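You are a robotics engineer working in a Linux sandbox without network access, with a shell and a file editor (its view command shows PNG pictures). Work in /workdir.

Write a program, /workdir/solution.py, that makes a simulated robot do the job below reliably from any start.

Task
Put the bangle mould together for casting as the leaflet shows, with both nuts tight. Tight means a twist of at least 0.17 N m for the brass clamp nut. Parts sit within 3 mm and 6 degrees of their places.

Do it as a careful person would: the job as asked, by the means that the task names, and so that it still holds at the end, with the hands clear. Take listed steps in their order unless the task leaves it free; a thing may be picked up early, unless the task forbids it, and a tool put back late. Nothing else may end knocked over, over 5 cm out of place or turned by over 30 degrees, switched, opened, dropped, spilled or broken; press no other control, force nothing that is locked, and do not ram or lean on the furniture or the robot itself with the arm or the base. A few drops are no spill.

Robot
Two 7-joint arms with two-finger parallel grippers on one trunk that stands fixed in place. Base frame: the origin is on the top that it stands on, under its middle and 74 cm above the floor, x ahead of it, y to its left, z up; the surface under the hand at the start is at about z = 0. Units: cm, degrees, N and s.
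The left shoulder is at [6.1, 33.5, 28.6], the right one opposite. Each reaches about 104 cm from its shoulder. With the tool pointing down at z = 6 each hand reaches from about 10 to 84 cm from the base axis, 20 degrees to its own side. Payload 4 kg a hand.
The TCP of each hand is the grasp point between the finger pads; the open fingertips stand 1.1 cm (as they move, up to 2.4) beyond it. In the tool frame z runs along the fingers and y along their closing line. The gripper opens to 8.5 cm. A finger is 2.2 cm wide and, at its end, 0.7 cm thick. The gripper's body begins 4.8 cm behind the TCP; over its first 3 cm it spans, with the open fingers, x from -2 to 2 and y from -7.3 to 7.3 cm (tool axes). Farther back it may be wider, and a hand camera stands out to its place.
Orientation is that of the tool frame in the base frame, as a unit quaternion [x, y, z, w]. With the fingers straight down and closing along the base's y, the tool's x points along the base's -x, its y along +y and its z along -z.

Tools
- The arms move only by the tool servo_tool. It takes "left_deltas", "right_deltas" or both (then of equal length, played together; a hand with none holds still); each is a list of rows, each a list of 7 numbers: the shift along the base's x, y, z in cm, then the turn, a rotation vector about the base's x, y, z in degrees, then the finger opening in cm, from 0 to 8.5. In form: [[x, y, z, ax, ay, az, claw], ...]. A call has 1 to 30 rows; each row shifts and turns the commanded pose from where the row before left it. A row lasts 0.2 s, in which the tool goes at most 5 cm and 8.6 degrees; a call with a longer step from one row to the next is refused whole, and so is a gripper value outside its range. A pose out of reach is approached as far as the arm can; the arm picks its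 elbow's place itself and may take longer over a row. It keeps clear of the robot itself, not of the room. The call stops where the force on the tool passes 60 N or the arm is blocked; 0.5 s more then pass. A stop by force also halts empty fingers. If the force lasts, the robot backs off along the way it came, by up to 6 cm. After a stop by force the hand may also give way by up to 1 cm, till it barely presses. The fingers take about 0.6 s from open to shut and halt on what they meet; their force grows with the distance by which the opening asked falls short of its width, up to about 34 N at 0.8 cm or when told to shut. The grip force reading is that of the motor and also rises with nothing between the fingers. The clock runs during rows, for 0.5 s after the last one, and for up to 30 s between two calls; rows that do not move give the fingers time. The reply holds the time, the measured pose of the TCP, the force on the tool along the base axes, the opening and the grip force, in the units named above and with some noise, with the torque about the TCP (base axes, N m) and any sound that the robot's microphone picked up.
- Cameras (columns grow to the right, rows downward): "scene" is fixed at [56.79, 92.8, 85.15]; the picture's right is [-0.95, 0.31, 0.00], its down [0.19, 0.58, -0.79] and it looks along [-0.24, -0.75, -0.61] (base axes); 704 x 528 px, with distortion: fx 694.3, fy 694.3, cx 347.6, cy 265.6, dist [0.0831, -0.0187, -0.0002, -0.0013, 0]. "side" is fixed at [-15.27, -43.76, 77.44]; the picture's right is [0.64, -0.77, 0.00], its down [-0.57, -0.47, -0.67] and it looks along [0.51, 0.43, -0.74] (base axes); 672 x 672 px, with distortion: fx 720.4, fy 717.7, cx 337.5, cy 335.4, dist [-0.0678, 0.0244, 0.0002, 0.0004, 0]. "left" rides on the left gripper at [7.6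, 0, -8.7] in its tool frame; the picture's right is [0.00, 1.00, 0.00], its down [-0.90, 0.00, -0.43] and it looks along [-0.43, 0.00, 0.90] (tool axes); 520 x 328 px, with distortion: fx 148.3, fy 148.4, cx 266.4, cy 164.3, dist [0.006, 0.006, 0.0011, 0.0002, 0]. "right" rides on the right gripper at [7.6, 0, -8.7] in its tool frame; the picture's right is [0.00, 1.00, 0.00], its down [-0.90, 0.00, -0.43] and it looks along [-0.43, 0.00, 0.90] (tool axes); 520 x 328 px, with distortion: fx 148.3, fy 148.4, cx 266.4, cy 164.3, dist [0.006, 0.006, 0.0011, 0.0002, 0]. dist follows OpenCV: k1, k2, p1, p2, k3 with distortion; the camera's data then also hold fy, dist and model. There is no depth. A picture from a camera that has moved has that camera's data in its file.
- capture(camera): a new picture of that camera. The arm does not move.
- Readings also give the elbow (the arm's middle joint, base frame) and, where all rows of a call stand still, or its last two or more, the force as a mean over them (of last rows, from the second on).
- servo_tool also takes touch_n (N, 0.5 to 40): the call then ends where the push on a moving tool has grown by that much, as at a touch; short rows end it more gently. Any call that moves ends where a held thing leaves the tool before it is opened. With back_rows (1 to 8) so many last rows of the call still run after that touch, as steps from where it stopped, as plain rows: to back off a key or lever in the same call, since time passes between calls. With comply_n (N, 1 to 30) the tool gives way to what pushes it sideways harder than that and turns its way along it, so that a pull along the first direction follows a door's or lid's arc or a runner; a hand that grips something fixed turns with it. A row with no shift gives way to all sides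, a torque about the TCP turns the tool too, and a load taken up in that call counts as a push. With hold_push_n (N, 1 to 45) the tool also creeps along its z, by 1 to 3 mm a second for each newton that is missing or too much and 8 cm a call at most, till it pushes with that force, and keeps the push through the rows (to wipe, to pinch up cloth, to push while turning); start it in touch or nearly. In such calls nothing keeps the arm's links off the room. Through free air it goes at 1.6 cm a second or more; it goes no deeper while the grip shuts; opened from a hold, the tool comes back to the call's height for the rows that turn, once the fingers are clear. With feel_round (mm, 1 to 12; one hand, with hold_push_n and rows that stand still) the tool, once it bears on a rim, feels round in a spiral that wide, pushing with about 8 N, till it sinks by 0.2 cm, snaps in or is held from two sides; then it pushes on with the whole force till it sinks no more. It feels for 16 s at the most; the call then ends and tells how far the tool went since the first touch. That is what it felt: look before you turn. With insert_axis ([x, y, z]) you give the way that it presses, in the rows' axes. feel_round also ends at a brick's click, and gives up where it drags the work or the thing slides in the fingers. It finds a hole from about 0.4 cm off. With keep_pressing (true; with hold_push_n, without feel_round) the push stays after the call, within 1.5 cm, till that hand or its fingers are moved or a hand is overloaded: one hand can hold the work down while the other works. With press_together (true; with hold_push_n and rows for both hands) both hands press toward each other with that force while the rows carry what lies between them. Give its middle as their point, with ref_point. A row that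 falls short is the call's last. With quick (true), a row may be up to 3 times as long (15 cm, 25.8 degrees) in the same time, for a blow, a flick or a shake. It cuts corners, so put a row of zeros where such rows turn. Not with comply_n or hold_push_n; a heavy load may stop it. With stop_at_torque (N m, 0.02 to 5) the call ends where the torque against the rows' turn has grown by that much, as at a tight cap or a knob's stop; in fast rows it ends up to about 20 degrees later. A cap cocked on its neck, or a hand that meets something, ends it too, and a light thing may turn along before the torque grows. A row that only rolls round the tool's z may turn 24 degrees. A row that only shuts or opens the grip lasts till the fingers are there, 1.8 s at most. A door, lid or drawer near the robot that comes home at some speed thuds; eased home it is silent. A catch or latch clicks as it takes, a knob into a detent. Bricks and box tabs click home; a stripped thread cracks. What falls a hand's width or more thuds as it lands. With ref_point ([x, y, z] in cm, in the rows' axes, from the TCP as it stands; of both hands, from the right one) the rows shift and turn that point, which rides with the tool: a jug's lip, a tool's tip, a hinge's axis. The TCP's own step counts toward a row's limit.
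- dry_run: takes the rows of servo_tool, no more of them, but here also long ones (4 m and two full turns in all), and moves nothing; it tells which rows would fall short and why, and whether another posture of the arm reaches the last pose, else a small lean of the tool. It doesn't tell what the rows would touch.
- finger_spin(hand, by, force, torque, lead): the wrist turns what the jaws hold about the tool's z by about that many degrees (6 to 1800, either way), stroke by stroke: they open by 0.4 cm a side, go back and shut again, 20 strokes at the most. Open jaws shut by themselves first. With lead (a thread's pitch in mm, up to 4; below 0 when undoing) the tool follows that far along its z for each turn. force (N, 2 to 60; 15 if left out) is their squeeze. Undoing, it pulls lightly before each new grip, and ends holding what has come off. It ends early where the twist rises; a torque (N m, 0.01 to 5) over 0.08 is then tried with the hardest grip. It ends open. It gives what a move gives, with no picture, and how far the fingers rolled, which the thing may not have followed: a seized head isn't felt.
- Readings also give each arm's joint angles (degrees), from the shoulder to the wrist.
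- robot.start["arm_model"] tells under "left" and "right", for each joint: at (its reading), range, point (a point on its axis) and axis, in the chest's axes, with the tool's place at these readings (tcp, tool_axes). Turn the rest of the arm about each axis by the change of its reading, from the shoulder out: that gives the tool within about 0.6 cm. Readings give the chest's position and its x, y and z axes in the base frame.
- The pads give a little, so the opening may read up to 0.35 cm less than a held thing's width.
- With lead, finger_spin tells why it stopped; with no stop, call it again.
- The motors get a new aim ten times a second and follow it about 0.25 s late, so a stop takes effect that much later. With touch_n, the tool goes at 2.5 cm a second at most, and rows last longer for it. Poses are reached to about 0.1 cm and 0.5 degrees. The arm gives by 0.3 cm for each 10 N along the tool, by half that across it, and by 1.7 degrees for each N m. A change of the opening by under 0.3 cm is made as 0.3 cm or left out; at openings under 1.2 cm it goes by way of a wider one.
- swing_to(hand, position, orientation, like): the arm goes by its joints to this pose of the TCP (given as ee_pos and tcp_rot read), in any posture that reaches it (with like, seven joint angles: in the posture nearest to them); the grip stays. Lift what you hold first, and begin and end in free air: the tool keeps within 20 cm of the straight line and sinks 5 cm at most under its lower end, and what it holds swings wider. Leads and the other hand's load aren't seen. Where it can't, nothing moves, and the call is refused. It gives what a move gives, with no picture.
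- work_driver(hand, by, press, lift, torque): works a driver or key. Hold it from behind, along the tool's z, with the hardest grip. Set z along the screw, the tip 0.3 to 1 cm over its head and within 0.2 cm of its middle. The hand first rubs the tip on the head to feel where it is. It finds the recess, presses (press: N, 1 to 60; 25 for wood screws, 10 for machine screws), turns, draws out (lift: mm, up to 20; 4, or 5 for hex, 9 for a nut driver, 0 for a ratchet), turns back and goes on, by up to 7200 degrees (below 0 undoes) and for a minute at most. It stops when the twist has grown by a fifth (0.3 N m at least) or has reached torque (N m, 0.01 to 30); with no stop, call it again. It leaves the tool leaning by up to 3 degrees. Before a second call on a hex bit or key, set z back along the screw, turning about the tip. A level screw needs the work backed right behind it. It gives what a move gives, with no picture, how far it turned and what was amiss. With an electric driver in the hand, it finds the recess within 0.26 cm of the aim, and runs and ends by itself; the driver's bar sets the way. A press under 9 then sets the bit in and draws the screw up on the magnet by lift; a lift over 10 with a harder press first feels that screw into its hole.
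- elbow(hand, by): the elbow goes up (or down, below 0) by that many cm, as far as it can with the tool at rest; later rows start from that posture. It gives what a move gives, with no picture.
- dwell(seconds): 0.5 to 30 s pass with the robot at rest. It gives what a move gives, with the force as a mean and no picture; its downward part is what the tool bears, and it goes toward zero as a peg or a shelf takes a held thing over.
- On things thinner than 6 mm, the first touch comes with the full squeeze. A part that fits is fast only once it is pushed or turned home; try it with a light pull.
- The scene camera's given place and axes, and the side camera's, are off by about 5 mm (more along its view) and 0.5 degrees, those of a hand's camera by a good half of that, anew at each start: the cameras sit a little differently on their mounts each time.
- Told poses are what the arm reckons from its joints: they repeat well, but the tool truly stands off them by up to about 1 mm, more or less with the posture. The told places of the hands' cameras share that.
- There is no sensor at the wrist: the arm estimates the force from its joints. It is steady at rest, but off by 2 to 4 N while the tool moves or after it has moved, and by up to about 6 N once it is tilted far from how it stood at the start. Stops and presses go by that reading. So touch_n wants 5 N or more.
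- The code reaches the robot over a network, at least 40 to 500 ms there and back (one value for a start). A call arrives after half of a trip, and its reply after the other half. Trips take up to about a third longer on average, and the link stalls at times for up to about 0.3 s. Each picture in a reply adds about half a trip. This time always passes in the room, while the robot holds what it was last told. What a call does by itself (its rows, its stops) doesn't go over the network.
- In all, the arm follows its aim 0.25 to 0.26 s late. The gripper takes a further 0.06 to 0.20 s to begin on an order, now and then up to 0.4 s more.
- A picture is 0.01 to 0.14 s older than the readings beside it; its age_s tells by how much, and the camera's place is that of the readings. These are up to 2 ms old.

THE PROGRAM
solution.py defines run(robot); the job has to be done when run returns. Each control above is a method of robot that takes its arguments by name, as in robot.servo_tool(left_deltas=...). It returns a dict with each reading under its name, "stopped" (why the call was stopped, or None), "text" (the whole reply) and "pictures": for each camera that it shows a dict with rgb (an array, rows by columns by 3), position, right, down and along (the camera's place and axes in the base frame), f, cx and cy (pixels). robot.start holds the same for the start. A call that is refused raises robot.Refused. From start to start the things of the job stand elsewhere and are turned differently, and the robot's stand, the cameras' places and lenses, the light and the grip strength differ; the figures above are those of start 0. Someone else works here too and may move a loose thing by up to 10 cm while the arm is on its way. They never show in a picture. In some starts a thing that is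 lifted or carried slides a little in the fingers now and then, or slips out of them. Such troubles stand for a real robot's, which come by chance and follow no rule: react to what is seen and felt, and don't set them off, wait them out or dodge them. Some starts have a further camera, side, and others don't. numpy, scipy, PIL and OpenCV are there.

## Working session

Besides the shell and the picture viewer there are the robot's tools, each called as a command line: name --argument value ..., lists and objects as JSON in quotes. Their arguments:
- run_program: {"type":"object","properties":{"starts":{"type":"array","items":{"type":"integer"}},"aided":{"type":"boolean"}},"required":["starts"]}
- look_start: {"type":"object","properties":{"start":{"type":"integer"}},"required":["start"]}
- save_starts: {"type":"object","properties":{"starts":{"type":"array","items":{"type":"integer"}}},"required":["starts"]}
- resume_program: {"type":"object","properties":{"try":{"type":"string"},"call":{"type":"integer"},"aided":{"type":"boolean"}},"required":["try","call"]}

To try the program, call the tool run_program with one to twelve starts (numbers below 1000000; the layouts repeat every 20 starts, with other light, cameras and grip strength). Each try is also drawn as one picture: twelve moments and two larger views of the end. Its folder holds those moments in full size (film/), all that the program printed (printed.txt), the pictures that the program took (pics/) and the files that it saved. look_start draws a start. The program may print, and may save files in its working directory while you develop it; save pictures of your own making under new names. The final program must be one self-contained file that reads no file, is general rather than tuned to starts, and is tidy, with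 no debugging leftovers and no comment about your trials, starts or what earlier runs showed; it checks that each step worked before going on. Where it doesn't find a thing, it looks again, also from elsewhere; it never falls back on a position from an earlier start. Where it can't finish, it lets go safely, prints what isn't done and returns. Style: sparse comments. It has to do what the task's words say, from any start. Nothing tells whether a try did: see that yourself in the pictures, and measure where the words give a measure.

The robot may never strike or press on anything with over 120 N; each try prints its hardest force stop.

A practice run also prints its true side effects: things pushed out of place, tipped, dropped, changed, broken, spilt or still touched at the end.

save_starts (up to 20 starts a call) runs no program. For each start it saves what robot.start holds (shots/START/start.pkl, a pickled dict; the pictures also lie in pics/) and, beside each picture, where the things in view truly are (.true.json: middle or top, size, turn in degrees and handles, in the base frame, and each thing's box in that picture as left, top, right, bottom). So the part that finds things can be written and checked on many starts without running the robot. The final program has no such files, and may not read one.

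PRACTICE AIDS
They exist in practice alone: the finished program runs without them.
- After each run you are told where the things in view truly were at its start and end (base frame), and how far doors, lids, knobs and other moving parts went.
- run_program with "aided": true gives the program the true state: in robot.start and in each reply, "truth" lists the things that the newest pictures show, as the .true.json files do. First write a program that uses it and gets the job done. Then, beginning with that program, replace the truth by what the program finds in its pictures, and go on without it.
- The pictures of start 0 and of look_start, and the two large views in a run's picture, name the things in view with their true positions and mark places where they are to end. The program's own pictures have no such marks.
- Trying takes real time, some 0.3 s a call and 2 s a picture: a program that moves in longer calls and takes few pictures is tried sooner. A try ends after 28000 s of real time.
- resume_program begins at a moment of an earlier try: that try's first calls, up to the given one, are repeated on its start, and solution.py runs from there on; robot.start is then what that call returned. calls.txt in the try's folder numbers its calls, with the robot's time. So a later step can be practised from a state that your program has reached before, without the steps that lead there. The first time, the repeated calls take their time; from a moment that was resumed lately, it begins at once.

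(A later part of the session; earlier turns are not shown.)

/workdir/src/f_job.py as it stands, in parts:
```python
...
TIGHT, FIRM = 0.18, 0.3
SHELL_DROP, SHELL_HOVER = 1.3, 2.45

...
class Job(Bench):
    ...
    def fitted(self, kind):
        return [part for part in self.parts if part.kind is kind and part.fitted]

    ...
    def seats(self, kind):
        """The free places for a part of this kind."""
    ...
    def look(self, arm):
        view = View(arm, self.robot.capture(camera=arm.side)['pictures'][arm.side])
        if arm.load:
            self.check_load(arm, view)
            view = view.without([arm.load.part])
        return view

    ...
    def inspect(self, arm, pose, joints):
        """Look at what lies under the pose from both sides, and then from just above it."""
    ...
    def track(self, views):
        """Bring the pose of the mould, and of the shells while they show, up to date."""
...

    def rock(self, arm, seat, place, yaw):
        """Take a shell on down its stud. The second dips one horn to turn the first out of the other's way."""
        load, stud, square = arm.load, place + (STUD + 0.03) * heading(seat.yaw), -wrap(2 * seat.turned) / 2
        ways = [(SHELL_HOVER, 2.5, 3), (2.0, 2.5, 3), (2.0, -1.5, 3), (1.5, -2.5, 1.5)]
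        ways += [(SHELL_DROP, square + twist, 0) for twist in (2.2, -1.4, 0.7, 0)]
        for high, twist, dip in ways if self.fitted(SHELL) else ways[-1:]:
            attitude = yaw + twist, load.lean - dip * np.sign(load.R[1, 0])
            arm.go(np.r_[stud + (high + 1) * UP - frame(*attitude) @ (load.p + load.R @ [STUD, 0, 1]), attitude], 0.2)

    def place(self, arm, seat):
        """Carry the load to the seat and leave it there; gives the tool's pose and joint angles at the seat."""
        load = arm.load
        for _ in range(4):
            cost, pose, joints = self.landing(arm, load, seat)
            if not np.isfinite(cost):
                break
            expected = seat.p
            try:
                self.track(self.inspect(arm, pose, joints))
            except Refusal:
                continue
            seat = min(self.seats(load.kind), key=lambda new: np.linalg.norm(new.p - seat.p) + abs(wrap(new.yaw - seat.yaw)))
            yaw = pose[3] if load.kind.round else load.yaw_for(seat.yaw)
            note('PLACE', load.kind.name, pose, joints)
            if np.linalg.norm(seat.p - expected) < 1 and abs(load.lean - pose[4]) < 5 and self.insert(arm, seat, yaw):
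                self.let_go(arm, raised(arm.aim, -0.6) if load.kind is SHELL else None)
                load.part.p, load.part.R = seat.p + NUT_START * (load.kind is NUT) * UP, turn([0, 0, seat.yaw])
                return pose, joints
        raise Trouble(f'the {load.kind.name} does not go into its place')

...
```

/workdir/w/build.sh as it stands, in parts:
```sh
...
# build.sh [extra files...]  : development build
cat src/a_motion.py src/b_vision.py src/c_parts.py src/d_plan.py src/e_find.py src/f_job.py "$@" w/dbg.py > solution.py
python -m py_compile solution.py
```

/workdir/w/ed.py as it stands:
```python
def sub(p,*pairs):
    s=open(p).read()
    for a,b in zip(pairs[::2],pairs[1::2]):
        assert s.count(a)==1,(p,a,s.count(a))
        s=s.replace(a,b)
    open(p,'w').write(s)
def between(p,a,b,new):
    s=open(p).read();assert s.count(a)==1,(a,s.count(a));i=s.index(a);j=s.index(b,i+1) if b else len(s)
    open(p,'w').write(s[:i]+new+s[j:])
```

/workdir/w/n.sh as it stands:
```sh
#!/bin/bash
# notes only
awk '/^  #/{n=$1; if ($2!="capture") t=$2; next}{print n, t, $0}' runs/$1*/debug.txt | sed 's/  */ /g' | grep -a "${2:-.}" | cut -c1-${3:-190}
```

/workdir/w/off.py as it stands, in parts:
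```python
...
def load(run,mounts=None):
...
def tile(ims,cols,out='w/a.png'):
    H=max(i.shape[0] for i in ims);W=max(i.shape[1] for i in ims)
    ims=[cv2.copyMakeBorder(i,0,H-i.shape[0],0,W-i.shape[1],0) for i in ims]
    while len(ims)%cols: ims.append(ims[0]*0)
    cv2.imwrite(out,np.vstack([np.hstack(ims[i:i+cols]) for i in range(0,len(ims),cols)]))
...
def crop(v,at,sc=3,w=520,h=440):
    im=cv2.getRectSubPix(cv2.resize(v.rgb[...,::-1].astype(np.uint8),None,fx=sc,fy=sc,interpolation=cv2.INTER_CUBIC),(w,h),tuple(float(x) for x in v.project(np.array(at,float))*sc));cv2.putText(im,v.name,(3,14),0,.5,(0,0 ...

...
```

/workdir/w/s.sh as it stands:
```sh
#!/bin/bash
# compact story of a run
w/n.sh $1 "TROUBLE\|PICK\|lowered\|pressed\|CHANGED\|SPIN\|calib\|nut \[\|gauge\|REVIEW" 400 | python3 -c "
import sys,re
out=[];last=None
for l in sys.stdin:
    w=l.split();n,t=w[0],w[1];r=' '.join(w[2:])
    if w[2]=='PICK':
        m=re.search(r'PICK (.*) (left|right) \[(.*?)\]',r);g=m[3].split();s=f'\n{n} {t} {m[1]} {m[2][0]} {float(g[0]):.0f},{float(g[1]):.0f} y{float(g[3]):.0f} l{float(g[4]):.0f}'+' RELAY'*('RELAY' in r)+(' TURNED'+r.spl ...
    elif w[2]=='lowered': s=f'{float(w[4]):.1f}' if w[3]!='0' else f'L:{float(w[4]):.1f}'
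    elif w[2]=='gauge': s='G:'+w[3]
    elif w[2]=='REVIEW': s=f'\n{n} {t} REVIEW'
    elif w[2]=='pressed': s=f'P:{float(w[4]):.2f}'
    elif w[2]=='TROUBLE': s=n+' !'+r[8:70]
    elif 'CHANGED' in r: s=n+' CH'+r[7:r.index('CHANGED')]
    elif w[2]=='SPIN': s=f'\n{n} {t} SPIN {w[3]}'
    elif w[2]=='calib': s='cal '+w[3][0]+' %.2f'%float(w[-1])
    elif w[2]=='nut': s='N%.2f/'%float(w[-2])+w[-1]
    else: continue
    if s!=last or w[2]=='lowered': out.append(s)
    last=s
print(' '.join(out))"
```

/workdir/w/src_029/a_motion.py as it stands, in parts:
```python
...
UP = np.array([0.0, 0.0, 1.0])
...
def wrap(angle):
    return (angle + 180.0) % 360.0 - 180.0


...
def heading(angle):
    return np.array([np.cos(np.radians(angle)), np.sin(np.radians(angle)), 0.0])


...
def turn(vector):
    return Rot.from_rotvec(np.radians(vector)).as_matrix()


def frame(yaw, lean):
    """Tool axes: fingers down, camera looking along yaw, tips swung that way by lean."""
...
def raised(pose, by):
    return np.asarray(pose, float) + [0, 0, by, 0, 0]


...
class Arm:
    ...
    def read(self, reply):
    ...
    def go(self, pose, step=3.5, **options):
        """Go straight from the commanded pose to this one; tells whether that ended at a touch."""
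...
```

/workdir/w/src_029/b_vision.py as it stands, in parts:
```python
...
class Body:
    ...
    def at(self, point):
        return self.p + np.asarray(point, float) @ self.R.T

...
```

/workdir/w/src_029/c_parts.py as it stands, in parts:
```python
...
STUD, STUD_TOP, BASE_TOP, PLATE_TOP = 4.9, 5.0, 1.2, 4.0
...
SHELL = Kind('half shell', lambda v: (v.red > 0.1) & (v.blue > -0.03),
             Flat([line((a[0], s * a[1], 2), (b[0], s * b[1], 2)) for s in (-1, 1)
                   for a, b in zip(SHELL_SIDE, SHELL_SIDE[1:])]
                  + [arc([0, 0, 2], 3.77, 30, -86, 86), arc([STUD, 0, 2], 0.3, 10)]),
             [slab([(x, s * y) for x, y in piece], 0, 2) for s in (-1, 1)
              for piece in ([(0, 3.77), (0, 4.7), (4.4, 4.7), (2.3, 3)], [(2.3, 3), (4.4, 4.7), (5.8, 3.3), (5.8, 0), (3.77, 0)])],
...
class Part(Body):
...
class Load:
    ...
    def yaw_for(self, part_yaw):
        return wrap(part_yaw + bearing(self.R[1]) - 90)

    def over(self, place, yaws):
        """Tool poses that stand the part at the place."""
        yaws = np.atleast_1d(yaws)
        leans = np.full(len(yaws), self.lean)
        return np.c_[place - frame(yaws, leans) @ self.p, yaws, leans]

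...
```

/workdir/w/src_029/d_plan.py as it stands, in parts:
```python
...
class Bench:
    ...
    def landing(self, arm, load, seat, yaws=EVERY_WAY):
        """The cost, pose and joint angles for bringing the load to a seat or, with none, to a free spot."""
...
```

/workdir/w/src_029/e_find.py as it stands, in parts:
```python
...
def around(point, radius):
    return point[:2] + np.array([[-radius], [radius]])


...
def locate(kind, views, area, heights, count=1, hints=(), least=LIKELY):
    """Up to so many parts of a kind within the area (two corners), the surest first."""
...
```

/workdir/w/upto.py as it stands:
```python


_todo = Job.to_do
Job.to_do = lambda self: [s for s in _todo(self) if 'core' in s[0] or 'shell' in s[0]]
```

```bash
cd /workdir; bash w/s.sh 035; bash w/n.sh 035 " shell \[\|PLACE\|pressed\|locate" 170; sed -n '/#22 /,/#39 /p' runs/035_start58/debug.txt | cut -c1-160; bash w/s.sh 034
```

```text
L:0.0 P:1.88 #45 !the half shell did not stay in its place 
#45 355.0 half shell l 20,9 y196 l0 RELAY #64 !the half shell lies awkwardly 
#64 400.7 half shell l 31,32 y120 l0 L:0.0 P:1.83 #111 !the half shell did not stay in its place 
#111 472.8 half shell r 20,9 y196 l5 #129 CH [-0.12 0. 0.11] 0.0 0.51  L:1.3 1.3 1.3 1.3 0.0 P:1.92 #169 !the half shell did not stay in its place 
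#169 561.8 half shell r 20,9 y195 l5 #182 !the half shell does not go into its place 
#188 604.3 half shell l 24,20 y105 l10 L:0.0 P:1.78 #234 !the half shell did not stay in its place 
#234 683.1 half shell r 20,9 y196 l0 #248 !the half shell does not go into its place 
#254 732.1 half shell l 24,20 y90 l10 L:0.0 P:0.38
#6 296.0 locate half shell [23.03 20.19 1.53] t0 y90.8 r0.99 m0.90 c0.86; [23.03 20.18 1.53] t1 y90.9 r0.94 m0.91 c0.86;
#22 321.4 shell [0.04 0.1 1.2 ] 1.01 m0.81
#22 321.4 PLACE half shell [ 19.94 8.88 5.93 -162.2 15.06] [ 44.82 28.7 0. 132.04 -28.14 29.29 -36.78]
#38 346.7 pressed 0 1.8800012062625866
#45 355.0 shell [-0.23 -0.23 1.2 ] 1.02 m0.29
#45 355.0 shell [0.04 0.03 1.2 ] 0.94 m0.83
#45 355.0 locate half shell [20.03 7.43 3.53] t7 y105.9 r0.92 m0.87 c0.95; [20.03 7.43 3.53] t7 y105.9 r0.84 m0.87 c0.95;
#51 366.8 locate half shell [20.04 7.45 3.55] t7 y105.9 r1.01 m0.90 c0.94; [20.04 7.45 3.55] t7 y105.9 r0.95 m0.90 c0.94;
#72 412.2 locate half shell [29.76 30.77 1.51] t0 y28.6 r0.93 m0.91 c0.50; [29.77 30.77 1.51] t1 y28.4 r0.88 m0.93 c0.50;
#88 439.9 shell [0.06 0.04 1.2 ] 0.89 m0.90
#88 439.9 PLACE half shell [ 19.62 8.77 5.79 -162.26 0.06] [ 60.28 25.34 0. 136.52 -0.19 18.16 -77.84]
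#104 464.7 pressed 0 1.8334898400834678
#111 472.8 shell [ 0.1 -0.01 1.2 ] -1.32 m0.33
#111 472.8 shell [-0.01 0.03 1.2 ] 1.63 m0.82
#111 472.8 locate half shell [20.05 7.44 3.48] t7 y106.5 r0.92 m0.87 c0.95; [20.05 7.44 3.48] t7 y106.5 r0.84 m0.87 c0.95;
#118 489.4 locate half shell [20.12 7.4 3.46] t7 y106.6 r0.98 m0.88 c0.89; [20.13 7.41 3.47] t7 y106.4 r0.84 m0.88 c0.90;
#133 511.9 shell [-0.01 0.04 1.2 ] 1.81 m0.86
#133 511.9 PLACE half shell [ 19.89 8.86 5.75 -161.49 9.46] [ 66.52 40.54 0. 99.98 -9.73 46.25 -40.86]
#162 553.7 pressed 0 1.917659421875845
#169 561.8 shell [-0.07 -0.11 1.2 ] 1.03 m0.28
#169 561.8 shell [0.01 0.01 1.2 ] 1.70 m0.79
#169 561.8 locate half shell [20.1 7.41 3.47] t7 y104.7 r0.92 m0.88 c0.90; [18.91 7.96 2.15] t0 y108.5 r0.37 m0.40 c0.69;
#175 571.5 locate half shell [20.18 7.42 3.56] t7 y104.9 r0.95 m0.85 c0.89; [20.19 7.43 3.57] t7 y104.8 r0.82 m0.86 c0.89;
#196 623.6 locate half shell [22.85 20.51 1.9 ] t5 y13.6 r0.90 m0.93 c0.55; [22.85 20.51 1.9 ] t5 y13.6 r0.82 m0.93 c0.55;
#211 649.9 shell [0. 0. 1.2] 1.55 m0.82
#211 649.9 PLACE half shell [ 20.24 8.9 6.05 -161.74 13.45] [ 45.76 27.98 0. 132.31 -26.25 28.22 -39.9 ]
#227 674.7 pressed 0 1.779586952028959
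#234 683.1 shell [ 0.08 -0.27 1.2 ] 2.60 m0.27
#234 683.1 shell [-0.02 -0.03 1.2 ] 1.47 m0.80
#234 683.1 locate half shell [20.1 7.45 3.53] t7 y105.9 r0.92 m0.87 c0.94; [20.1 7.45 3.53] t7 y105.9 r0.83 m0.86 c0.94;
#241 698.4 locate half shell [20.17 7.45 3.52] t7 y106.1 r0.94 m0.86 c0.81; [20.18 7.46 3.53] t7 y105.8 r0.82 m0.87 c0.81;
#262 751.6 locate half shell [22.99 20.4 1.88] t4 y-2.6 r0.95 m0.93 c0.80; [22.99 20.4 1.88] t4 y-2.6 r0.95 m0.93 c0.80;
#277 779.0 shell [-0. -0.01 1.2 ] 1.36 m0.78
#277 779.0 PLACE half shell [ 20.07 8.91 6.04 -161.96 14.13] [ 45.39 28.17 0. 132.26 -27.04 28.71 -38.6 ]
#293 805.1 pressed 0 0.3767448407744105
#300 814.0 shell [0.09 0.14 1.2 ] -1.19 m0.80
#300 814.0 shell [-0.11 -0.15 1.2 ] -0.87 m0.80
#300 814.0 locate half shell [20.01 7.51 2.16] t0 y105.2 r0.92 m0.82 c0.90; [20.04 7.51 2.17] t1 y104.8 r0.84 m0.80 c0.90;
  #22 capture {'camera': 'left'}
   in hand [-0.02  0.   -0.03] 0.0 0.75  [0.75 0.76]
   track base [-0.04 -0.04  0.  ] -0.18 m0.89 s0.65
   shell [0.04 0.1  1.2 ] 1.01 m0.81
PLACE half shell [  19.94    8.88    5.93 -162.2    15.06] [ 44.82  28.7    0.   132.04 -28.14  29.29 -36.78]
  #23 323.7 servo_tool l  [19.93, 8.79, 9.25] F [1.8, 0.0, -0.2] T [0.13, 0.15, 0.04] w 2.24 31.4 J [44, 23, -2, 130, -22, 35, -44]
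  #24 capture {'camera': 'left'}
   in hand [-0.01  0.   -0.01] -0.0 0.78  [0.78 0.77]
  #25 325.5 servo_tool l  [19.92, 8.8, 9.23] F [1.6, 0.1, -0.2] T [0.12, 0.11, 0.04] w 2.24 31.6 J [44, 23, -2, 130, -22, 35, -44]
  #26 328.7 servo_tool l {'touch_n': 7} [19.9, 8.83, 7.02] F [0.9, -1.5, 0.3] T [0.39, 0.0, -0.08] w 2.24 31.5 J [42, 27, -3, 131, -24, 31, -42]
   lowered 0 0.0 [0. 0. 0.] 0.0
  #27 329.9 servo_tool l  [20.02, 8.95, 7.05] F [1.8, 0.6, -0.2] T [-0.03, 0.05, -0.17] w 2.24 31.7 J [40, 28, -3, 131, -28, 33, -37]
  #28 331.5 servo_tool l  [20.02, 8.95, 7.05] F [0.9, 1.4, 11.5] T [0.0, 0.07, -0.17] w 2.24 31.6 J [40, 28, -3, 131, -28, 33, -37]
  #29 332.7 servo_tool l  [20.01, 8.94, 7.02] F [0.1, 1.6, 13.6] T [0.14, 0.28, -0.14] w 2.24 30.8 J [40, 28, -3, 130, -26, 34, -36]
  #30 334.3 servo_tool l  [19.97, 8.88, 6.13] F [1.5, 0.1, 1.4] T [-0.15, -0.04, 0.14] w 2.24 32.2 J [42, 29, -3, 131, -26, 31, -36]
  #31 335.6 servo_tool l  [19.96, 8.86, 6.06] F [-0.1, 0.6, 3.1] T [-0.22, -0.09, 0.16] w 2.24 31.9 J [42, 29, -2, 132, -27, 29, -38]
  #32 336.8 servo_tool l  [19.95, 8.84, 6.06] F [0.9, 1.0, 1.4] T [-0.11, 0.15, 0.15] w 2.24 32.1 J [43, 29, -2, 132, -26, 30, -37]
  #33 338.0 servo_tool l  [19.96, 8.84, 6.04] F [0.5, 1.0, 3.2] T [-0.15, 0.38, 0.08] w 2.24 31.9 J [42, 29, -3, 132, -27, 29, -38]
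  #34 339.2 servo_tool l  [19.96, 8.84, 6.03] F [0.7, 1.6, 2.5] T [-0.26, 0.31, 0.28] w 2.24 32.0 J [43, 29, -3, 132, -26, 29, -38]
  #35 341.6 servo_tool l  [19.96, 8.83, 6.03] F [1.4, 0.6, -0.4] T [0.01, 0.2, 0.2] w 3.04 0.1 J [42, 29, -3, 132, -27, 29, -38]
  #36 343.1 servo_tool l  [19.9, 8.88, 7.78] F [0.3, 0.1, -1.0] T [0.17, 0.1, 0.09] w 3.04 0.0 J [44, 26, -1, 131, -24, 33, -40]
  #37 344.7 servo_tool l  [19.9, 8.88, 7.77] F [0.3, 0.1, -1.0] T [0.16, 0.09, 0.08] w 1.32 0.1 J [44, 26, -1, 131, -24, 33, -40]
  #38 346.7 servo_tool l {'touch_n': 7} [19.9, 8.84, 7.21] F [0.8, -0.9, 1.0] T [0.16, 0.11, -0.06] w 1.36 0.4 J [44, 26, -1, 131, -25, 32, -40] stopped in row 
   pressed 0 1.8800012062625866
  #39 348.7 servo_tool l  [19.9, 8.92, 11.75] F [1.6, 1.1, 0.6] T [-0.19, 0.23, -0.03] w 1.32 0.1 J [46, 19, 1, 129, -21, 41, -45]
#14 !the half shell does not go into its place 
#20 330.5 half shell l 31,36 y120 l0 L:0.0 P:0.43
```

```bash
cd /workdir; cat > w/t52.py <<'E'
exec(open('w/off.py').read())
import pickle
S=pickle.load(open('w/st/028_start58_126.pkl','rb'))
log=pickle.load(open('runs/035_start58/log.pkl','rb'))
log[0][2].update({k:v for k,v in S['start'].items() if k not in log[0][2]});pickle.dump(log,open('runs/035_start58/log.pkl','wb'))
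arms,V,log=load('035_start58')
for a,d in zip(arms.values(),S['arms']): a.mount,a.calibrated=d['mount'],True
print(list(V))
ims=[]
note=lambda *a:None
for calls in ((41,42,43,44,45),(107,108,109,110,111),(165,166,167,168,169),(230,231,232,233,234)):
    vs=[V[c] for c in calls if c in V]
    g=Part(SHELL,[21.1,4.3,2.5],turn([0,0,106]))
    f=locate(SHELL,vs,around(np.array([20,7.4,0]),4),[2.5],hints=[g])[0]
    B=turn([0,0,106]);print([((f.at(q)-[21.2,4.2,0])@B).round(2) for q in ([0,-4.2,0],[0,4.2,0],[STUD,0,0])])
    ims+=[crop(v,[20.5,6,3],4,480,400) for v in vs]
tile(ims,3)
E
python w/t52.py
```

```text
[2, 4, 6, 12, 14, 18, 20, 22, 24, 41, 43, 45, 47, 49, 51, 58, 68, 70, 72, 78, 80, 84, 86, 88, 90, 107, 109, 111, 114, 116, 118, 125, 129, 131, 133, 135, 139, 165, 167, 169, 171, 173, 175, 182, 192, 194, 196, 203, 207, 209, 211, 213, 230, 232, 234, 237, 239, 241, 248, 258, 260, 262, 269, 273, 275, 277, 279, 296, 298, 300]
[array([ 0.09, -4.03,  3.17]), array([0.06, 4.35, 2.52]), array([4.95, 0.15, 2.39])]
[array([ 0.13, -4.08,  3.14]), array([0.  , 4.3 , 2.51]), array([4.94, 0.15, 2.32])]
[array([-0.03, -4.02,  3.11]), array([0.09, 4.35, 2.45]), array([4.91, 0.06, 2.33])]
[array([ 0.08, -4.09,  3.18]), array([0.06, 4.28, 2.53]), array([4.95, 0.07, 2.39])]
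```

View /workdir/w/a.png

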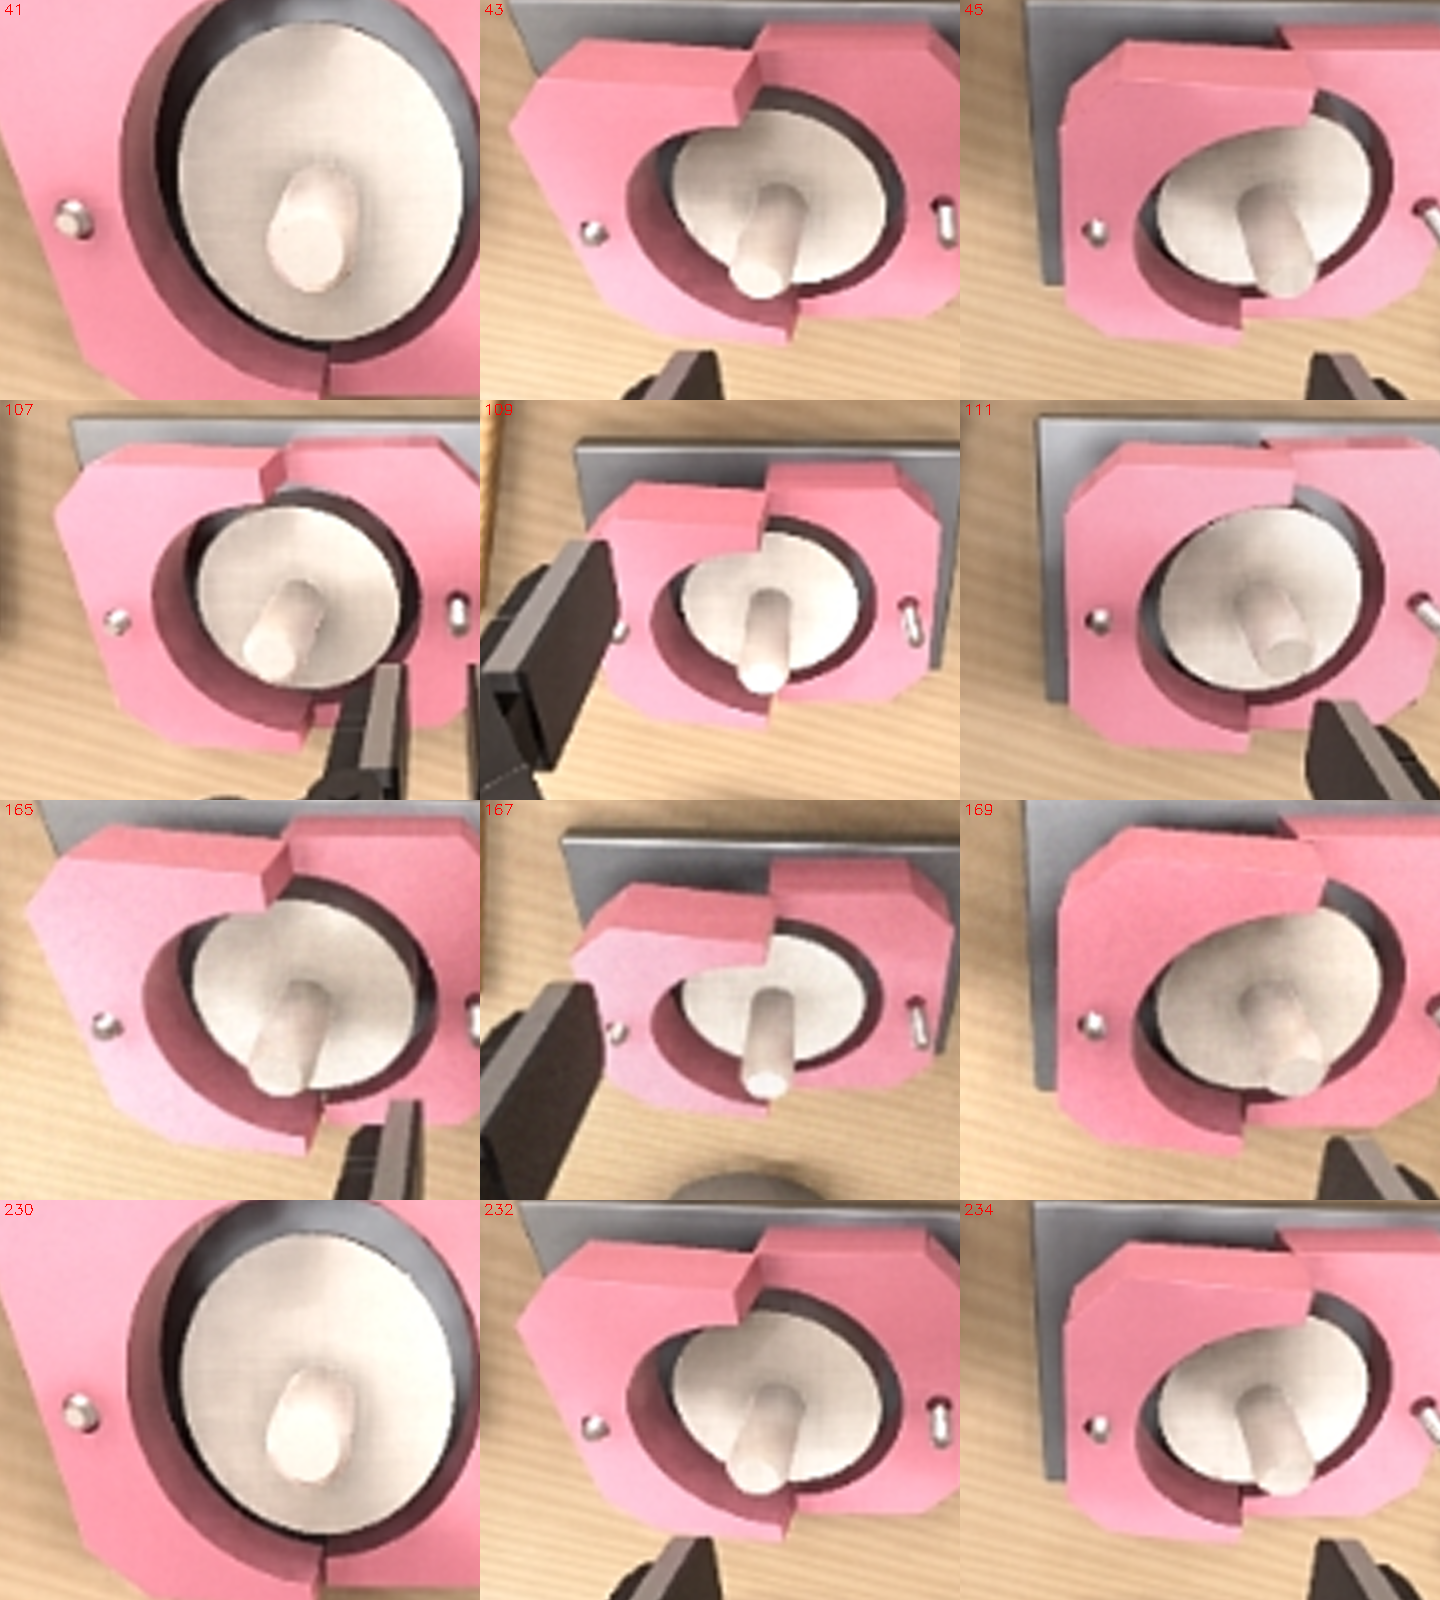

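```bash
cd /workdir; for k in 2 3 4 5; do grep -a -B1 -A9 "lowered .* -\?0\.[01][0-9]\? " runs/035_start58/debug.txt | awk -v k=$k '/lowered/{c++} c==k' | head -10 | cut -c1-100; done; grep -ah "lowered" runs/02[3-9]*/debug.txt >/dev/null; for d in runs/02[0-9]_*; do [ -f $d/debug.txt ] && bash w/s.sh ${d#runs/} | grep -a "half shell.*L:" | sed 's/.*L:/L:/' | cut -c1-50; done | sort | uniq -c | sort -rn | awk '{$1=$1};1' | grep -v "L:-\?0.0 P" 
```

```text
   lowered 0 0.0 [0. 0. 0.] 0.0
  #93 448.3 servo_tool l  [19.76, 8.84, 6.9] F [0.1, 0.6, -0.4] T [0.12, 0.14, 0.06] w 2.16 30.4 J [
  #94 449.9 servo_tool l  [19.76, 8.83, 6.9] F [-1.3, 1.8, 10.6] T [0.18, 0.15, 0.07] w 2.16 30.7 J 
  #95 451.2 servo_tool l  [19.76, 8.86, 6.91] F [-0.3, 2.2, 10.5] T [0.14, 0.08, -0.04] w 2.16 30.3 
  #96 452.8 servo_tool l  [19.71, 8.81, 6.21] F [-0.3, 1.8, 7.0] T [-0.03, -0.06, 0.0] w 2.2 30.1 J 
  #97 454.2 servo_tool l  [19.63, 8.79, 5.97] F [-0.3, 1.7, 9.6] T [-0.19, -0.21, -0.18] w 2.2 31.0 
  #98 455.4 servo_tool l  [19.66, 8.79, 5.98] F [-0.3, 0.8, 7.1] T [-0.12, 0.01, 0.01] w 2.2 30.2 J 
  #99 456.6 servo_tool l  [19.65, 8.8, 5.96] F [0.3, 0.6, 6.9] T [0.06, -0.11, -0.19] w 2.2 30.3 J [
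  #100 457.8 servo_tool l  [19.66, 8.81, 5.95] F [1.1, 0.9, 6.5] T [0.02, 0.05, -0.03] w 2.2 30.5 J 
  #101 459.8 servo_tool l  [19.66, 8.82, 5.94] F [2.3, -0.4, 0.5] T [0.13, 0.29, -0.09] w 3.0 0.1 J 
   lowered 1 1.29 [-0.06  0.05  0.  ] -0.0
  #142 524.2 servo_tool r  [20.08, 8.94, 8.57] F [-0.2, -0.9, -2.1] T [0.16, -0.01, 0.0] w 2.28 34.8
  #143 525.4 servo_tool r  [20.13, 8.8, 8.55] F [-1.0, -0.5, -1.4] T [0.04, -0.26, 0.08] w 2.28 33.9
  #144 527.1 servo_tool r {'touch_n': 7} [20.13, 8.79, 8.3] F [-0.5, -1.4, 0.9] T [0.14, -0.09, 0.19
   lowered 2 1.31 [ 0.01 -0.11  0.  ] 0.0
  #145 528.3 servo_tool r  [20.13, 8.78, 8.59] F [-0.2, -2.2, -1.3] T [0.31, 0.01, 0.03] w 2.28 34.0
  #146 529.5 servo_tool r  [20.18, 8.95, 8.54] F [0.2, -2.4, -0.4] T [0.35, 0.0, -0.09] w 2.28 33.8 
  #147 531.3 servo_tool r {'touch_n': 7} [20.2, 8.99, 8.29] F [0.3, -2.0, 1.1] T [0.29, -0.02, 0.12]
   lowered 3 1.3 [0.08 0.1  0.  ] -0.0
  #148 532.6 servo_tool r  [20.19, 8.95, 8.58] F [-0.3, -0.9, -2.1] T [0.08, -0.11, 0.05] w 2.28 33.
  #149 533.8 servo_tool r  [20.0, 8.85, 8.63] F [0.3, -0.4, -1.4] T [0.04, 0.07, 0.05] w 2.28 34.1 J
  #150 536.4 servo_tool r {'touch_n': 7} [19.96, 8.86, 7.0] F [-0.2, -0.4, 1.5] T [0.01, -0.07, 0.28
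1 L:0.5 0.5 0.5 0.0 P:0.51
1 L:0.5 0.5 0.0 P:0.46
1 L:0.5 0.5 0.0 P:0.42
1 L:0.5 0.0 P:0.48
1 L:0.4 0.4 0.0 P:0.47
1 L:0.4 0.4 0.0 P:0.38
1 L:0.4 0.0 P:0.45
1 L:0.4 0.0 P:0.34
```

```bash
cd /workdir; python - <<'E'
exec(open('w/ed.py').read())
sub('src/f_job.py','SHELL_DROP, SHELL_HOVER = 1.3, 2.45','SHELL_DROP, SHELL_HOVER = 1.3, 2.1')
between('src/f_job.py','    def rock(self','    def place(self','''    def rock(self, arm, seat, place, yaw):
        """Take a shell on down its stud. The second dips one horn to turn the first out of the other's way."""
        load, stud, square = arm.load, place + (STUD + 0.03) * heading(seat.yaw), -wrap(2 * seat.turned) / 2
        ways = [(SHELL_HOVER, 2.5, 0), (1.95, 2.5, 3), (1.95, -1.5, 3), (1.5, -2.5, 1.5)]
        ways += [(SHELL_DROP, square + twist, 0) for twist in (2.2, -1.4, 0.7, 0)]
        for high, twist, dip in ways if self.fitted(SHELL) else ways[-1:]:
            attitude = yaw + twist, load.lean - dip * np.sign(load.R[1, 0])
            arm.go(np.r_[stud + (high + 0.4) * UP - frame(*attitude) @ (load.p + load.R @ [STUD, 0, 0.4]), attitude], 0.2)

''')
E
cat > w/rockt.py <<'E'


_insert, _newrock = Job.insert, Job.rock
def _oldrock(self, arm, seat, place, yaw):
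    stud, square = place + (STUD + 0.03) * heading(seat.yaw), -wrap(2 * seat.turned) / 2
    for share, twist in [(0.55, 0), (0.55, 2.5), (0.5, -2.5), (0.25, 2), (0, -1.5), (0, square)]:
        foot = stud - STUD * heading(seat.yaw + twist) + (seat.short + share * 0.65) * UP
        arm.go(arm.load.over(foot, yaw + twist)[0], 0.2)
def _loop(self, arm, seat, yaw):
    global SHELL_HOVER
    load = arm.load
    if load.kind is not SHELL or not self.fitted(SHELL) or getattr(self, 'looped', 0):
        return _insert(self, arm, seat, yaw)
    self.looped = 1
    rng = np.random.default_rng(1)
    for n in range(12):
        old = n % 3 == 2
        Job.rock, SHELL_HOVER = (_oldrock, 1.95) if old else (_newrock, 2.1)
        lean = load.lean
        e = rng.normal(0, [0.03, 0.03, 0.05, 0.5]); keep = seat.at.copy(); seat.at = seat.at + e[:3] * [1, 1, 0]
        load.p = load.p + e[2] * UP @ arm.R
        ok = _insert(self, arm, seat, yaw + e[3])
        load.p = load.p - e[2] * UP @ arm.R
        F = arm.force[2]
        arm.go(raised(arm.aim, 4), 1.0)
        self.look(arm)
        _, pose, joints = self.landing(arm, load, seat)
        self.track(self.inspect(arm, pose, joints))
        first = self.fitted(SHELL)[0]
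        note('ROCK', 'old' if old else 'new', ok, f'F {F:.1f} lean {lean:.1f} swing {load.lean - lean:.1f} first {wrap(2 * (first.yaw - seat.on.yaw)) / 2:.1f}', e)
        seat = self.seats(SHELL)[0]; yaw = load.yaw_for(seat.yaw)
    Job.rock, SHELL_HOVER = _newrock, 2.1
    return _insert(self, arm, seat, yaw)
Job.insert = _loop
E
bash w/build.sh w/upto.py w/rockt.py
```

```text
(no output)
```

run_program --starts '[58,60,71,78]'

```text
start 58: the program ran to its end; ended at 759 s after 472 calls; force stops 0; side effects: none; picture: runs/036_start58/film.png
truly, at the start (base frame, cm): mould base plate middle [21.2, 4.2, 2.5], turned -73.0 degrees; mould core middle [18.5, 22.3, 3.2], turned 38.0 degrees; pink half shell middle [29.8, 31.2, 1.5], turned -90.0 degrees; pink half shell middle [29.8, 20.8, 1.5], turned 90.0 degrees; blue mould plate middle [29.8, -20.0, 1.6], turned -90.0 degrees; orange pouring cone middle [18.3, -13.5, 3.1], turned -90.0 degrees; green vent tube middle [22.1, -21.0, 2.5], turned -146.0 degrees; brass clamp nut middle [18.3, -28.3, 1.8], turned -64.0 degrees; brass clamp nut middle [23.4, -35.0, 1.3], turned -53.0 degrees; leaflet middle [52.0, -1.3, 13.3], turned -94.0 degrees; black felt tray middle [25.8, -20.0, 0.9], turned -90.0 degrees; grey felt tray middle [25.8, 26.0, 0.6], turned -90.0 degrees
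truly, at the end (base frame, cm): mould base plate middle [21.1, 4.2, 2.5], turned -74.0 degrees; mould core middle [21.1, 4.2, 3.9], turned 22.0 degrees; pink half shell middle [21.9, 1.4, 2.2], turned -74.0 degrees; pink half shell middle [20.3, 7.0, 2.2], turned 107.0 degrees; blue mould plate middle [29.8, -20.0, 1.6], turned -90.0 degrees; orange pouring cone middle [18.3, -13.5, 3.1], turned -90.0 degrees; green vent tube middle [22.1, -21.0, 2.5], turned -146.0 degrees; brass clamp nut middle [18.3, -28.3, 1.8], turned -64.0 degrees; brass clamp nut middle [23.4, -35.0, 1.3], turned -53.0 degrees; grey felt tray middle [25.8, 26.0, 0.6], turned -90.0 degrees; black felt tray middle [25.8, -20.0, 0.9], turned -90.0 degrees; leaflet middle [52.0, -1.3, 13.3], turned -94.0 degrees
The mould is put together and both nuts are tight.

start 60: the program ran to its end; ended at 786 s after 544 calls; force stops 0; side effects: none; picture: runs/036_start60/film.png
truly, at the start (base frame, cm): mould base plate middle [34.7, 2.3, 2.5], turned -111.0 degrees; mould core middle [22.7, 24.3, 3.2], turned 8.0 degrees; pink half shell middle [33.5, 30.0, 1.5], turned 176.0 degrees; pink half shell middle [32.8, 19.4, 1.5], turned 79.0 degrees; blue mould plate middle [34.8, -20.0, 1.6], turned -90.0 degrees; orange pouring cone middle [23.3, -13.5, 3.1], turned -90.0 degrees; green vent tube middle [24.5, -29.0, 2.5], turned 173.0 degrees; brass clamp nut middle [30.2, -32.5, 1.3], turned 23.0 degrees; brass clamp nut middle [29.1, -11.1, 1.8], turned 4.0 degrees; leaflet middle [55.8, 6.5, 13.3], turned -94.0 degrees; grey felt tray middle [29.9, 25.3, 0.6], turned -101.0 degrees; black felt tray middle [30.8, -20.0, 0.9], turned -90.0 degrees
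truly, at the end (base frame, cm): mould base plate middle [34.7, 2.3, 2.5], turned -111.0 degrees; mould core middle [34.6, 2.4, 3.9], turned -76.0 degrees; pink half shell middle [33.8, -0.4, 2.2], turned -114.0 degrees; pink half shell middle [35.5, 5.3, 2.2], turned 61.0 degrees; blue mould plate middle [34.8, -20.0, 1.6], turned -90.0 degrees; orange pouring cone middle [23.3, -13.5, 3.1], turned -90.0 degrees; green vent tube middle [24.5, -29.0, 2.5], turned 173.0 degrees; brass clamp nut middle [30.2, -32.5, 1.3], turned 23.0 degrees; brass clamp nut middle [29.1, -11.1, 1.8], turned 4.0 degrees; grey felt tray middle [29.9, 25.3, 0.6], turned -101.0 degrees; black felt tray middle [30.8, -20.0, 0.9], turned -90.0 degrees; leaflet middle [55.8, 6.5, 13.3], turned -94.0 degrees
The mould is put together and both nuts are tight.

start 71: the program ran to its end; ended at 653 s after 458 calls; force stops 0; side effects: none; picture: runs/036_start71/film.png
truly, at the start (base frame, cm): mould base plate middle [18.9, 6.7, 2.5], turned -54.0 degrees; mould core middle [18.6, 31.7, 3.2], turned -97.0 degrees; pink half shell middle [29.4, 35.6, 1.5], turned -97.0 degrees; pink half shell middle [28.1, 25.3, 1.5], turned 83.0 degrees; blue mould plate middle [29.8, -15.0, 1.6], turned -90.0 degrees; orange pouring cone middle [17.3, -29.6, 2.1], turned -31.0 degrees; green vent tube middle [20.3, -28.0, 0.6], turned -6.0 degrees; brass clamp nut middle [21.2, -22.3, 1.8], turned 27.0 degrees; brass clamp nut middle [22.1, -13.2, 1.8], turned -130.0 degrees; leaflet middle [52.8, 6.8, 13.3], turned -91.0 degrees; black felt tray middle [25.8, -15.0, 0.9], turned -90.0 degrees; grey felt tray middle [24.8, 30.9, 0.6], turned -97.0 degrees
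truly, at the end (base frame, cm): mould base plate middle [18.9, 6.7, 2.5], turned -55.0 degrees; mould core middle [19.0, 6.8, 3.9], turned -158.0 degrees; pink half shell middle [20.7, 4.3, 2.2], turned -55.0 degrees; pink half shell middle [17.3, 9.1, 2.2], turned 125.0 degrees; blue mould plate middle [29.8, -15.0, 1.6], turned -90.0 degrees; orange pouring cone middle [17.3, -29.6, 2.1], turned -31.0 degrees; green vent tube middle [20.3, -28.0, 0.6], turned -6.0 degrees; brass clamp nut middle [21.2, -22.3, 1.8], turned 27.0 degrees; brass clamp nut middle [22.1, -13.2, 1.8], turned -130.0 degrees; grey felt tray middle [24.8, 30.9, 0.6], turned -97.0 degrees; black felt tray middle [25.8, -15.0, 0.9], turned -90.0 degrees; leaflet middle [52.8, 6.8, 13.3], turned -91.0 degrees
The mould is put together and both nuts are tight.

start 78: the program ran to its end; ended at 703 s after 423 calls; force stops 0; side effects: none; picture: runs/036_start78/film.png
truly, at the start (base frame, cm): mould base plate middle [21.2, 4.2, 2.5], turned -73.0 degrees; mould core middle [18.5, 22.3, 3.2], turned 38.0 degrees; pink half shell middle [29.8, 31.2, 1.5], turned -90.0 degrees; pink half shell middle [29.8, 20.8, 1.5], turned 90.0 degrees; blue mould plate middle [29.8, -20.0, 1.6], turned -90.0 degrees; orange pouring cone middle [18.3, -13.5, 3.1], turned -90.0 degrees; green vent tube middle [22.1, -21.0, 2.5], turned -146.0 degrees; brass clamp nut middle [18.3, -28.3, 1.8], turned -64.0 degrees; brass clamp nut middle [23.4, -35.0, 1.3], turned -53.0 degrees; leaflet middle [52.0, -1.3, 13.3], turned -94.0 degrees; black felt tray middle [25.8, -20.0, 0.9], turned -90.0 degrees; grey felt tray middle [25.8, 26.0, 0.6], turned -90.0 degrees
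truly, at the end (base frame, cm): mould base plate middle [21.1, 4.2, 2.5], turned -73.0 degrees; mould core middle [21.1, 4.2, 3.9], turned 22.0 degrees; pink half shell middle [21.9, 1.4, 2.2], turned -73.0 degrees; pink half shell middle [20.3, 7.0, 2.2], turned 107.0 degrees; blue mould plate middle [29.8, -20.0, 1.6], turned -90.0 degrees; orange pouring cone middle [18.3, -13.5, 3.1], turned -90.0 degrees; green vent tube middle [22.1, -21.0, 2.5], turned -146.0 degrees; brass clamp nut middle [18.3, -28.3, 1.8], turned -64.0 degrees; brass clamp nut middle [23.4, -35.0, 1.3], turned -53.0 degrees; grey felt tray middle [25.8, 26.0, 0.6], turned -90.0 degrees; black felt tray middle [25.8, -20.0, 0.9], turned -90.0 degrees; leaflet middle [52.0, -1.3, 13.3], turned -94.0 degrees
The mould is put together and both nuts are tight.
```

```bash
cd /workdir; for d in runs/036*; do echo $d; grep -a "ROCK\|pressed\|TROUBLE" $d/debug.txt; done
```

```text
runs/036_start58
   pressed 0 0.46999999999999886
ROCK new True F 0.8 lean 5.2 swing 0.0 first -0.2 [ 0.01  0.02  0.02 -0.65]
ROCK new True F -0.9 lean 5.2 swing 0.0 first 0.8 [ 0.03  0.01 -0.03  0.29]
ROCK old True F 0.4 lean 5.2 swing 0.0 first 1.0 [0.01 0.01 0.   0.27]
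ROCK new True F -0.3 lean 5.2 swing 0.0 first 0.1 [-0.02 -0.   -0.02  0.3 ]
ROCK new True F -0.1 lean 5.2 swing 0.0 first -0.1 [ 0.   -0.01 -0.04 -0.13]
ROCK old True F -0.7 lean 5.2 swing 0.0 first 0.4 [ 0.   -0.01  0.06  0.5 ]
ROCK new True F -0.8 lean 5.2 swing 0.0 first 0.1 [-0.08 -0.06 -0.01 -0.21]
ROCK new True F -0.3 lean 5.2 swing 0.0 first -0.3 [ 0.01  0.01  0.11 -0.56]
ROCK old True F -0.1 lean 5.2 swing 0.0 first 0.0 [-0.01  0.06  0.03  0.33]
ROCK new True F -1.0 lean 5.2 swing 0.0 first 0.0 [-0.02 -0.05  0.01  0.05]
ROCK new True F 0.5 lean 5.2 swing 0.0 first -0.2 [-0.04 -0.02 -0.   -0.47]
ROCK old True F -0.6 lean 5.2 swing 0.0 first -0.2 [-0.    0.    0.   -0.25]
   pressed 0 0.4200337063202726
runs/036_start60
TROUBLE the left arm: stopped in row 5 (left hand): the held thing left the tool; the commanded pose is now the measured one
TROUBLE the left arm: stopped in row 3 (left hand): the held thing left the tool; the commanded pose is now the measured one
   pressed 0 0.5099967195071544
ROCK new True F -0.1 lean 10.1 swing 0.0 first 1.3 [ 0.01  0.02  0.02 -0.65]
ROCK new True F 0.5 lean 10.1 swing -1.8 first 1.8 [ 0.03  0.01 -0.03  0.29]
ROCK old True F -0.3 lean 8.3 swing 0.0 first 2.7 [0.01 0.01 0.   0.27]
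ROCK new True F -1.3 lean 8.3 swing 5.5 first 2.1 [-0.02 -0.   -0.02  0.3 ]
ROCK new True F -1.6 lean 13.8 swing 3.9 first -1.4 [ 0.   -0.01 -0.04 -0.13]
ROCK old True F -0.3 lean 17.6 swing -1.5 first -4.4 [ 0.   -0.01  0.06  0.5 ]
ROCK new True F -1.2 lean 16.1 swing -1.6 first -3.8 [-0.08 -0.06 -0.01 -0.21]
ROCK new True F -0.1 lean 14.6 swing 0.0 first -3.1 [ 0.01  0.01  0.11 -0.56]
ROCK old True F -0.5 lean 14.6 swing 0.0 first -2.6 [-0.01  0.06  0.03  0.33]
ROCK new True F -0.9 lean 14.6 swing 0.0 first -3.0 [-0.02 -0.05  0.01  0.05]
ROCK new True F -0.2 lean 14.6 swing 0.0 first -6.9 [-0.04 -0.02 -0.   -0.47]
ROCK old True F -1.1 lean 14.6 swing 0.0 first -7.2 [-0.    0.    0.   -0.25]
   pressed 0 -0.036120838285359724
runs/036_start71
   pressed 0 0.4699997821326338
ROCK new True F -2.0 lean 4.8 swing 0.0 first -0.5 [ 0.01  0.02  0.02 -0.65]
ROCK new True F 0.9 lean 4.8 swing 0.0 first -0.6 [ 0.03  0.01 -0.03  0.29]
ROCK old True F -0.8 lean 4.8 swing 0.0 first -1.2 [0.01 0.01 0.   0.27]
ROCK new True F -1.8 lean 4.8 swing 0.0 first -0.3 [-0.02 -0.   -0.02  0.3 ]
ROCK new True F -0.7 lean 4.8 swing 0.0 first -0.5 [ 0.   -0.01 -0.04 -0.13]
ROCK old True F -2.6 lean 4.8 swing 0.0 first -0.4 [ 0.   -0.01  0.06  0.5 ]
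ROCK new True F -1.5 lean 4.8 swing 0.0 first -0.7 [-0.08 -0.06 -0.01 -0.21]
ROCK new True F -0.7 lean 4.8 swing 0.0 first -2.1 [ 0.01  0.01  0.11 -0.56]
ROCK old True F -2.0 lean 4.8 swing 0.0 first -2.3 [-0.01  0.06  0.03  0.33]
ROCK new True F 0.2 lean 4.8 swing 0.0 first -0.3 [-0.02 -0.05  0.01  0.05]
ROCK new True F -0.7 lean 4.8 swing 0.0 first -0.7 [-0.04 -0.02 -0.   -0.47]
ROCK old True F -2.7 lean 4.8 swing 0.0 first -2.1 [-0.    0.    0.   -0.25]
   pressed 0 0.500013169556099
runs/036_start78
   pressed 0 0.009173472831097484
TROUBLE the left arm: stopped in row 4 (left hand): the held thing left the tool; the commanded pose is now the measured one
ROCK new True F -0.6 lean 3.5 swing 0.0 first -0.6 [ 0.01  0.02  0.02 -0.65]
ROCK new True F -0.5 lean 3.5 swing 0.0 first 1.1 [ 0.03  0.01 -0.03  0.29]
ROCK old True F 0.5 lean 3.5 swing 0.0 first 1.1 [0.01 0.01 0.   0.27]
ROCK new True F 0.2 lean 3.5 swing 0.0 first 1.3 [-0.02 -0.   -0.02  0.3 ]
ROCK new True F 1.4 lean 3.5 swing 0.0 first -0.1 [ 0.   -0.01 -0.04 -0.13]
ROCK old True F 2.4 lean 3.5 swing 3.5 first 0.1 [ 0.   -0.01  0.06  0.5 ]
ROCK new True F 2.6 lean 7.0 swing 0.0 first -0.2 [-0.08 -0.06 -0.01 -0.21]
TROUBLE the left arm: stopped in row 5 (left hand): the held thing left the tool; the commanded pose is now the measured one
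TROUBLE the half shell lies awkwardly
   pressed 0 0.3963160473852385
```

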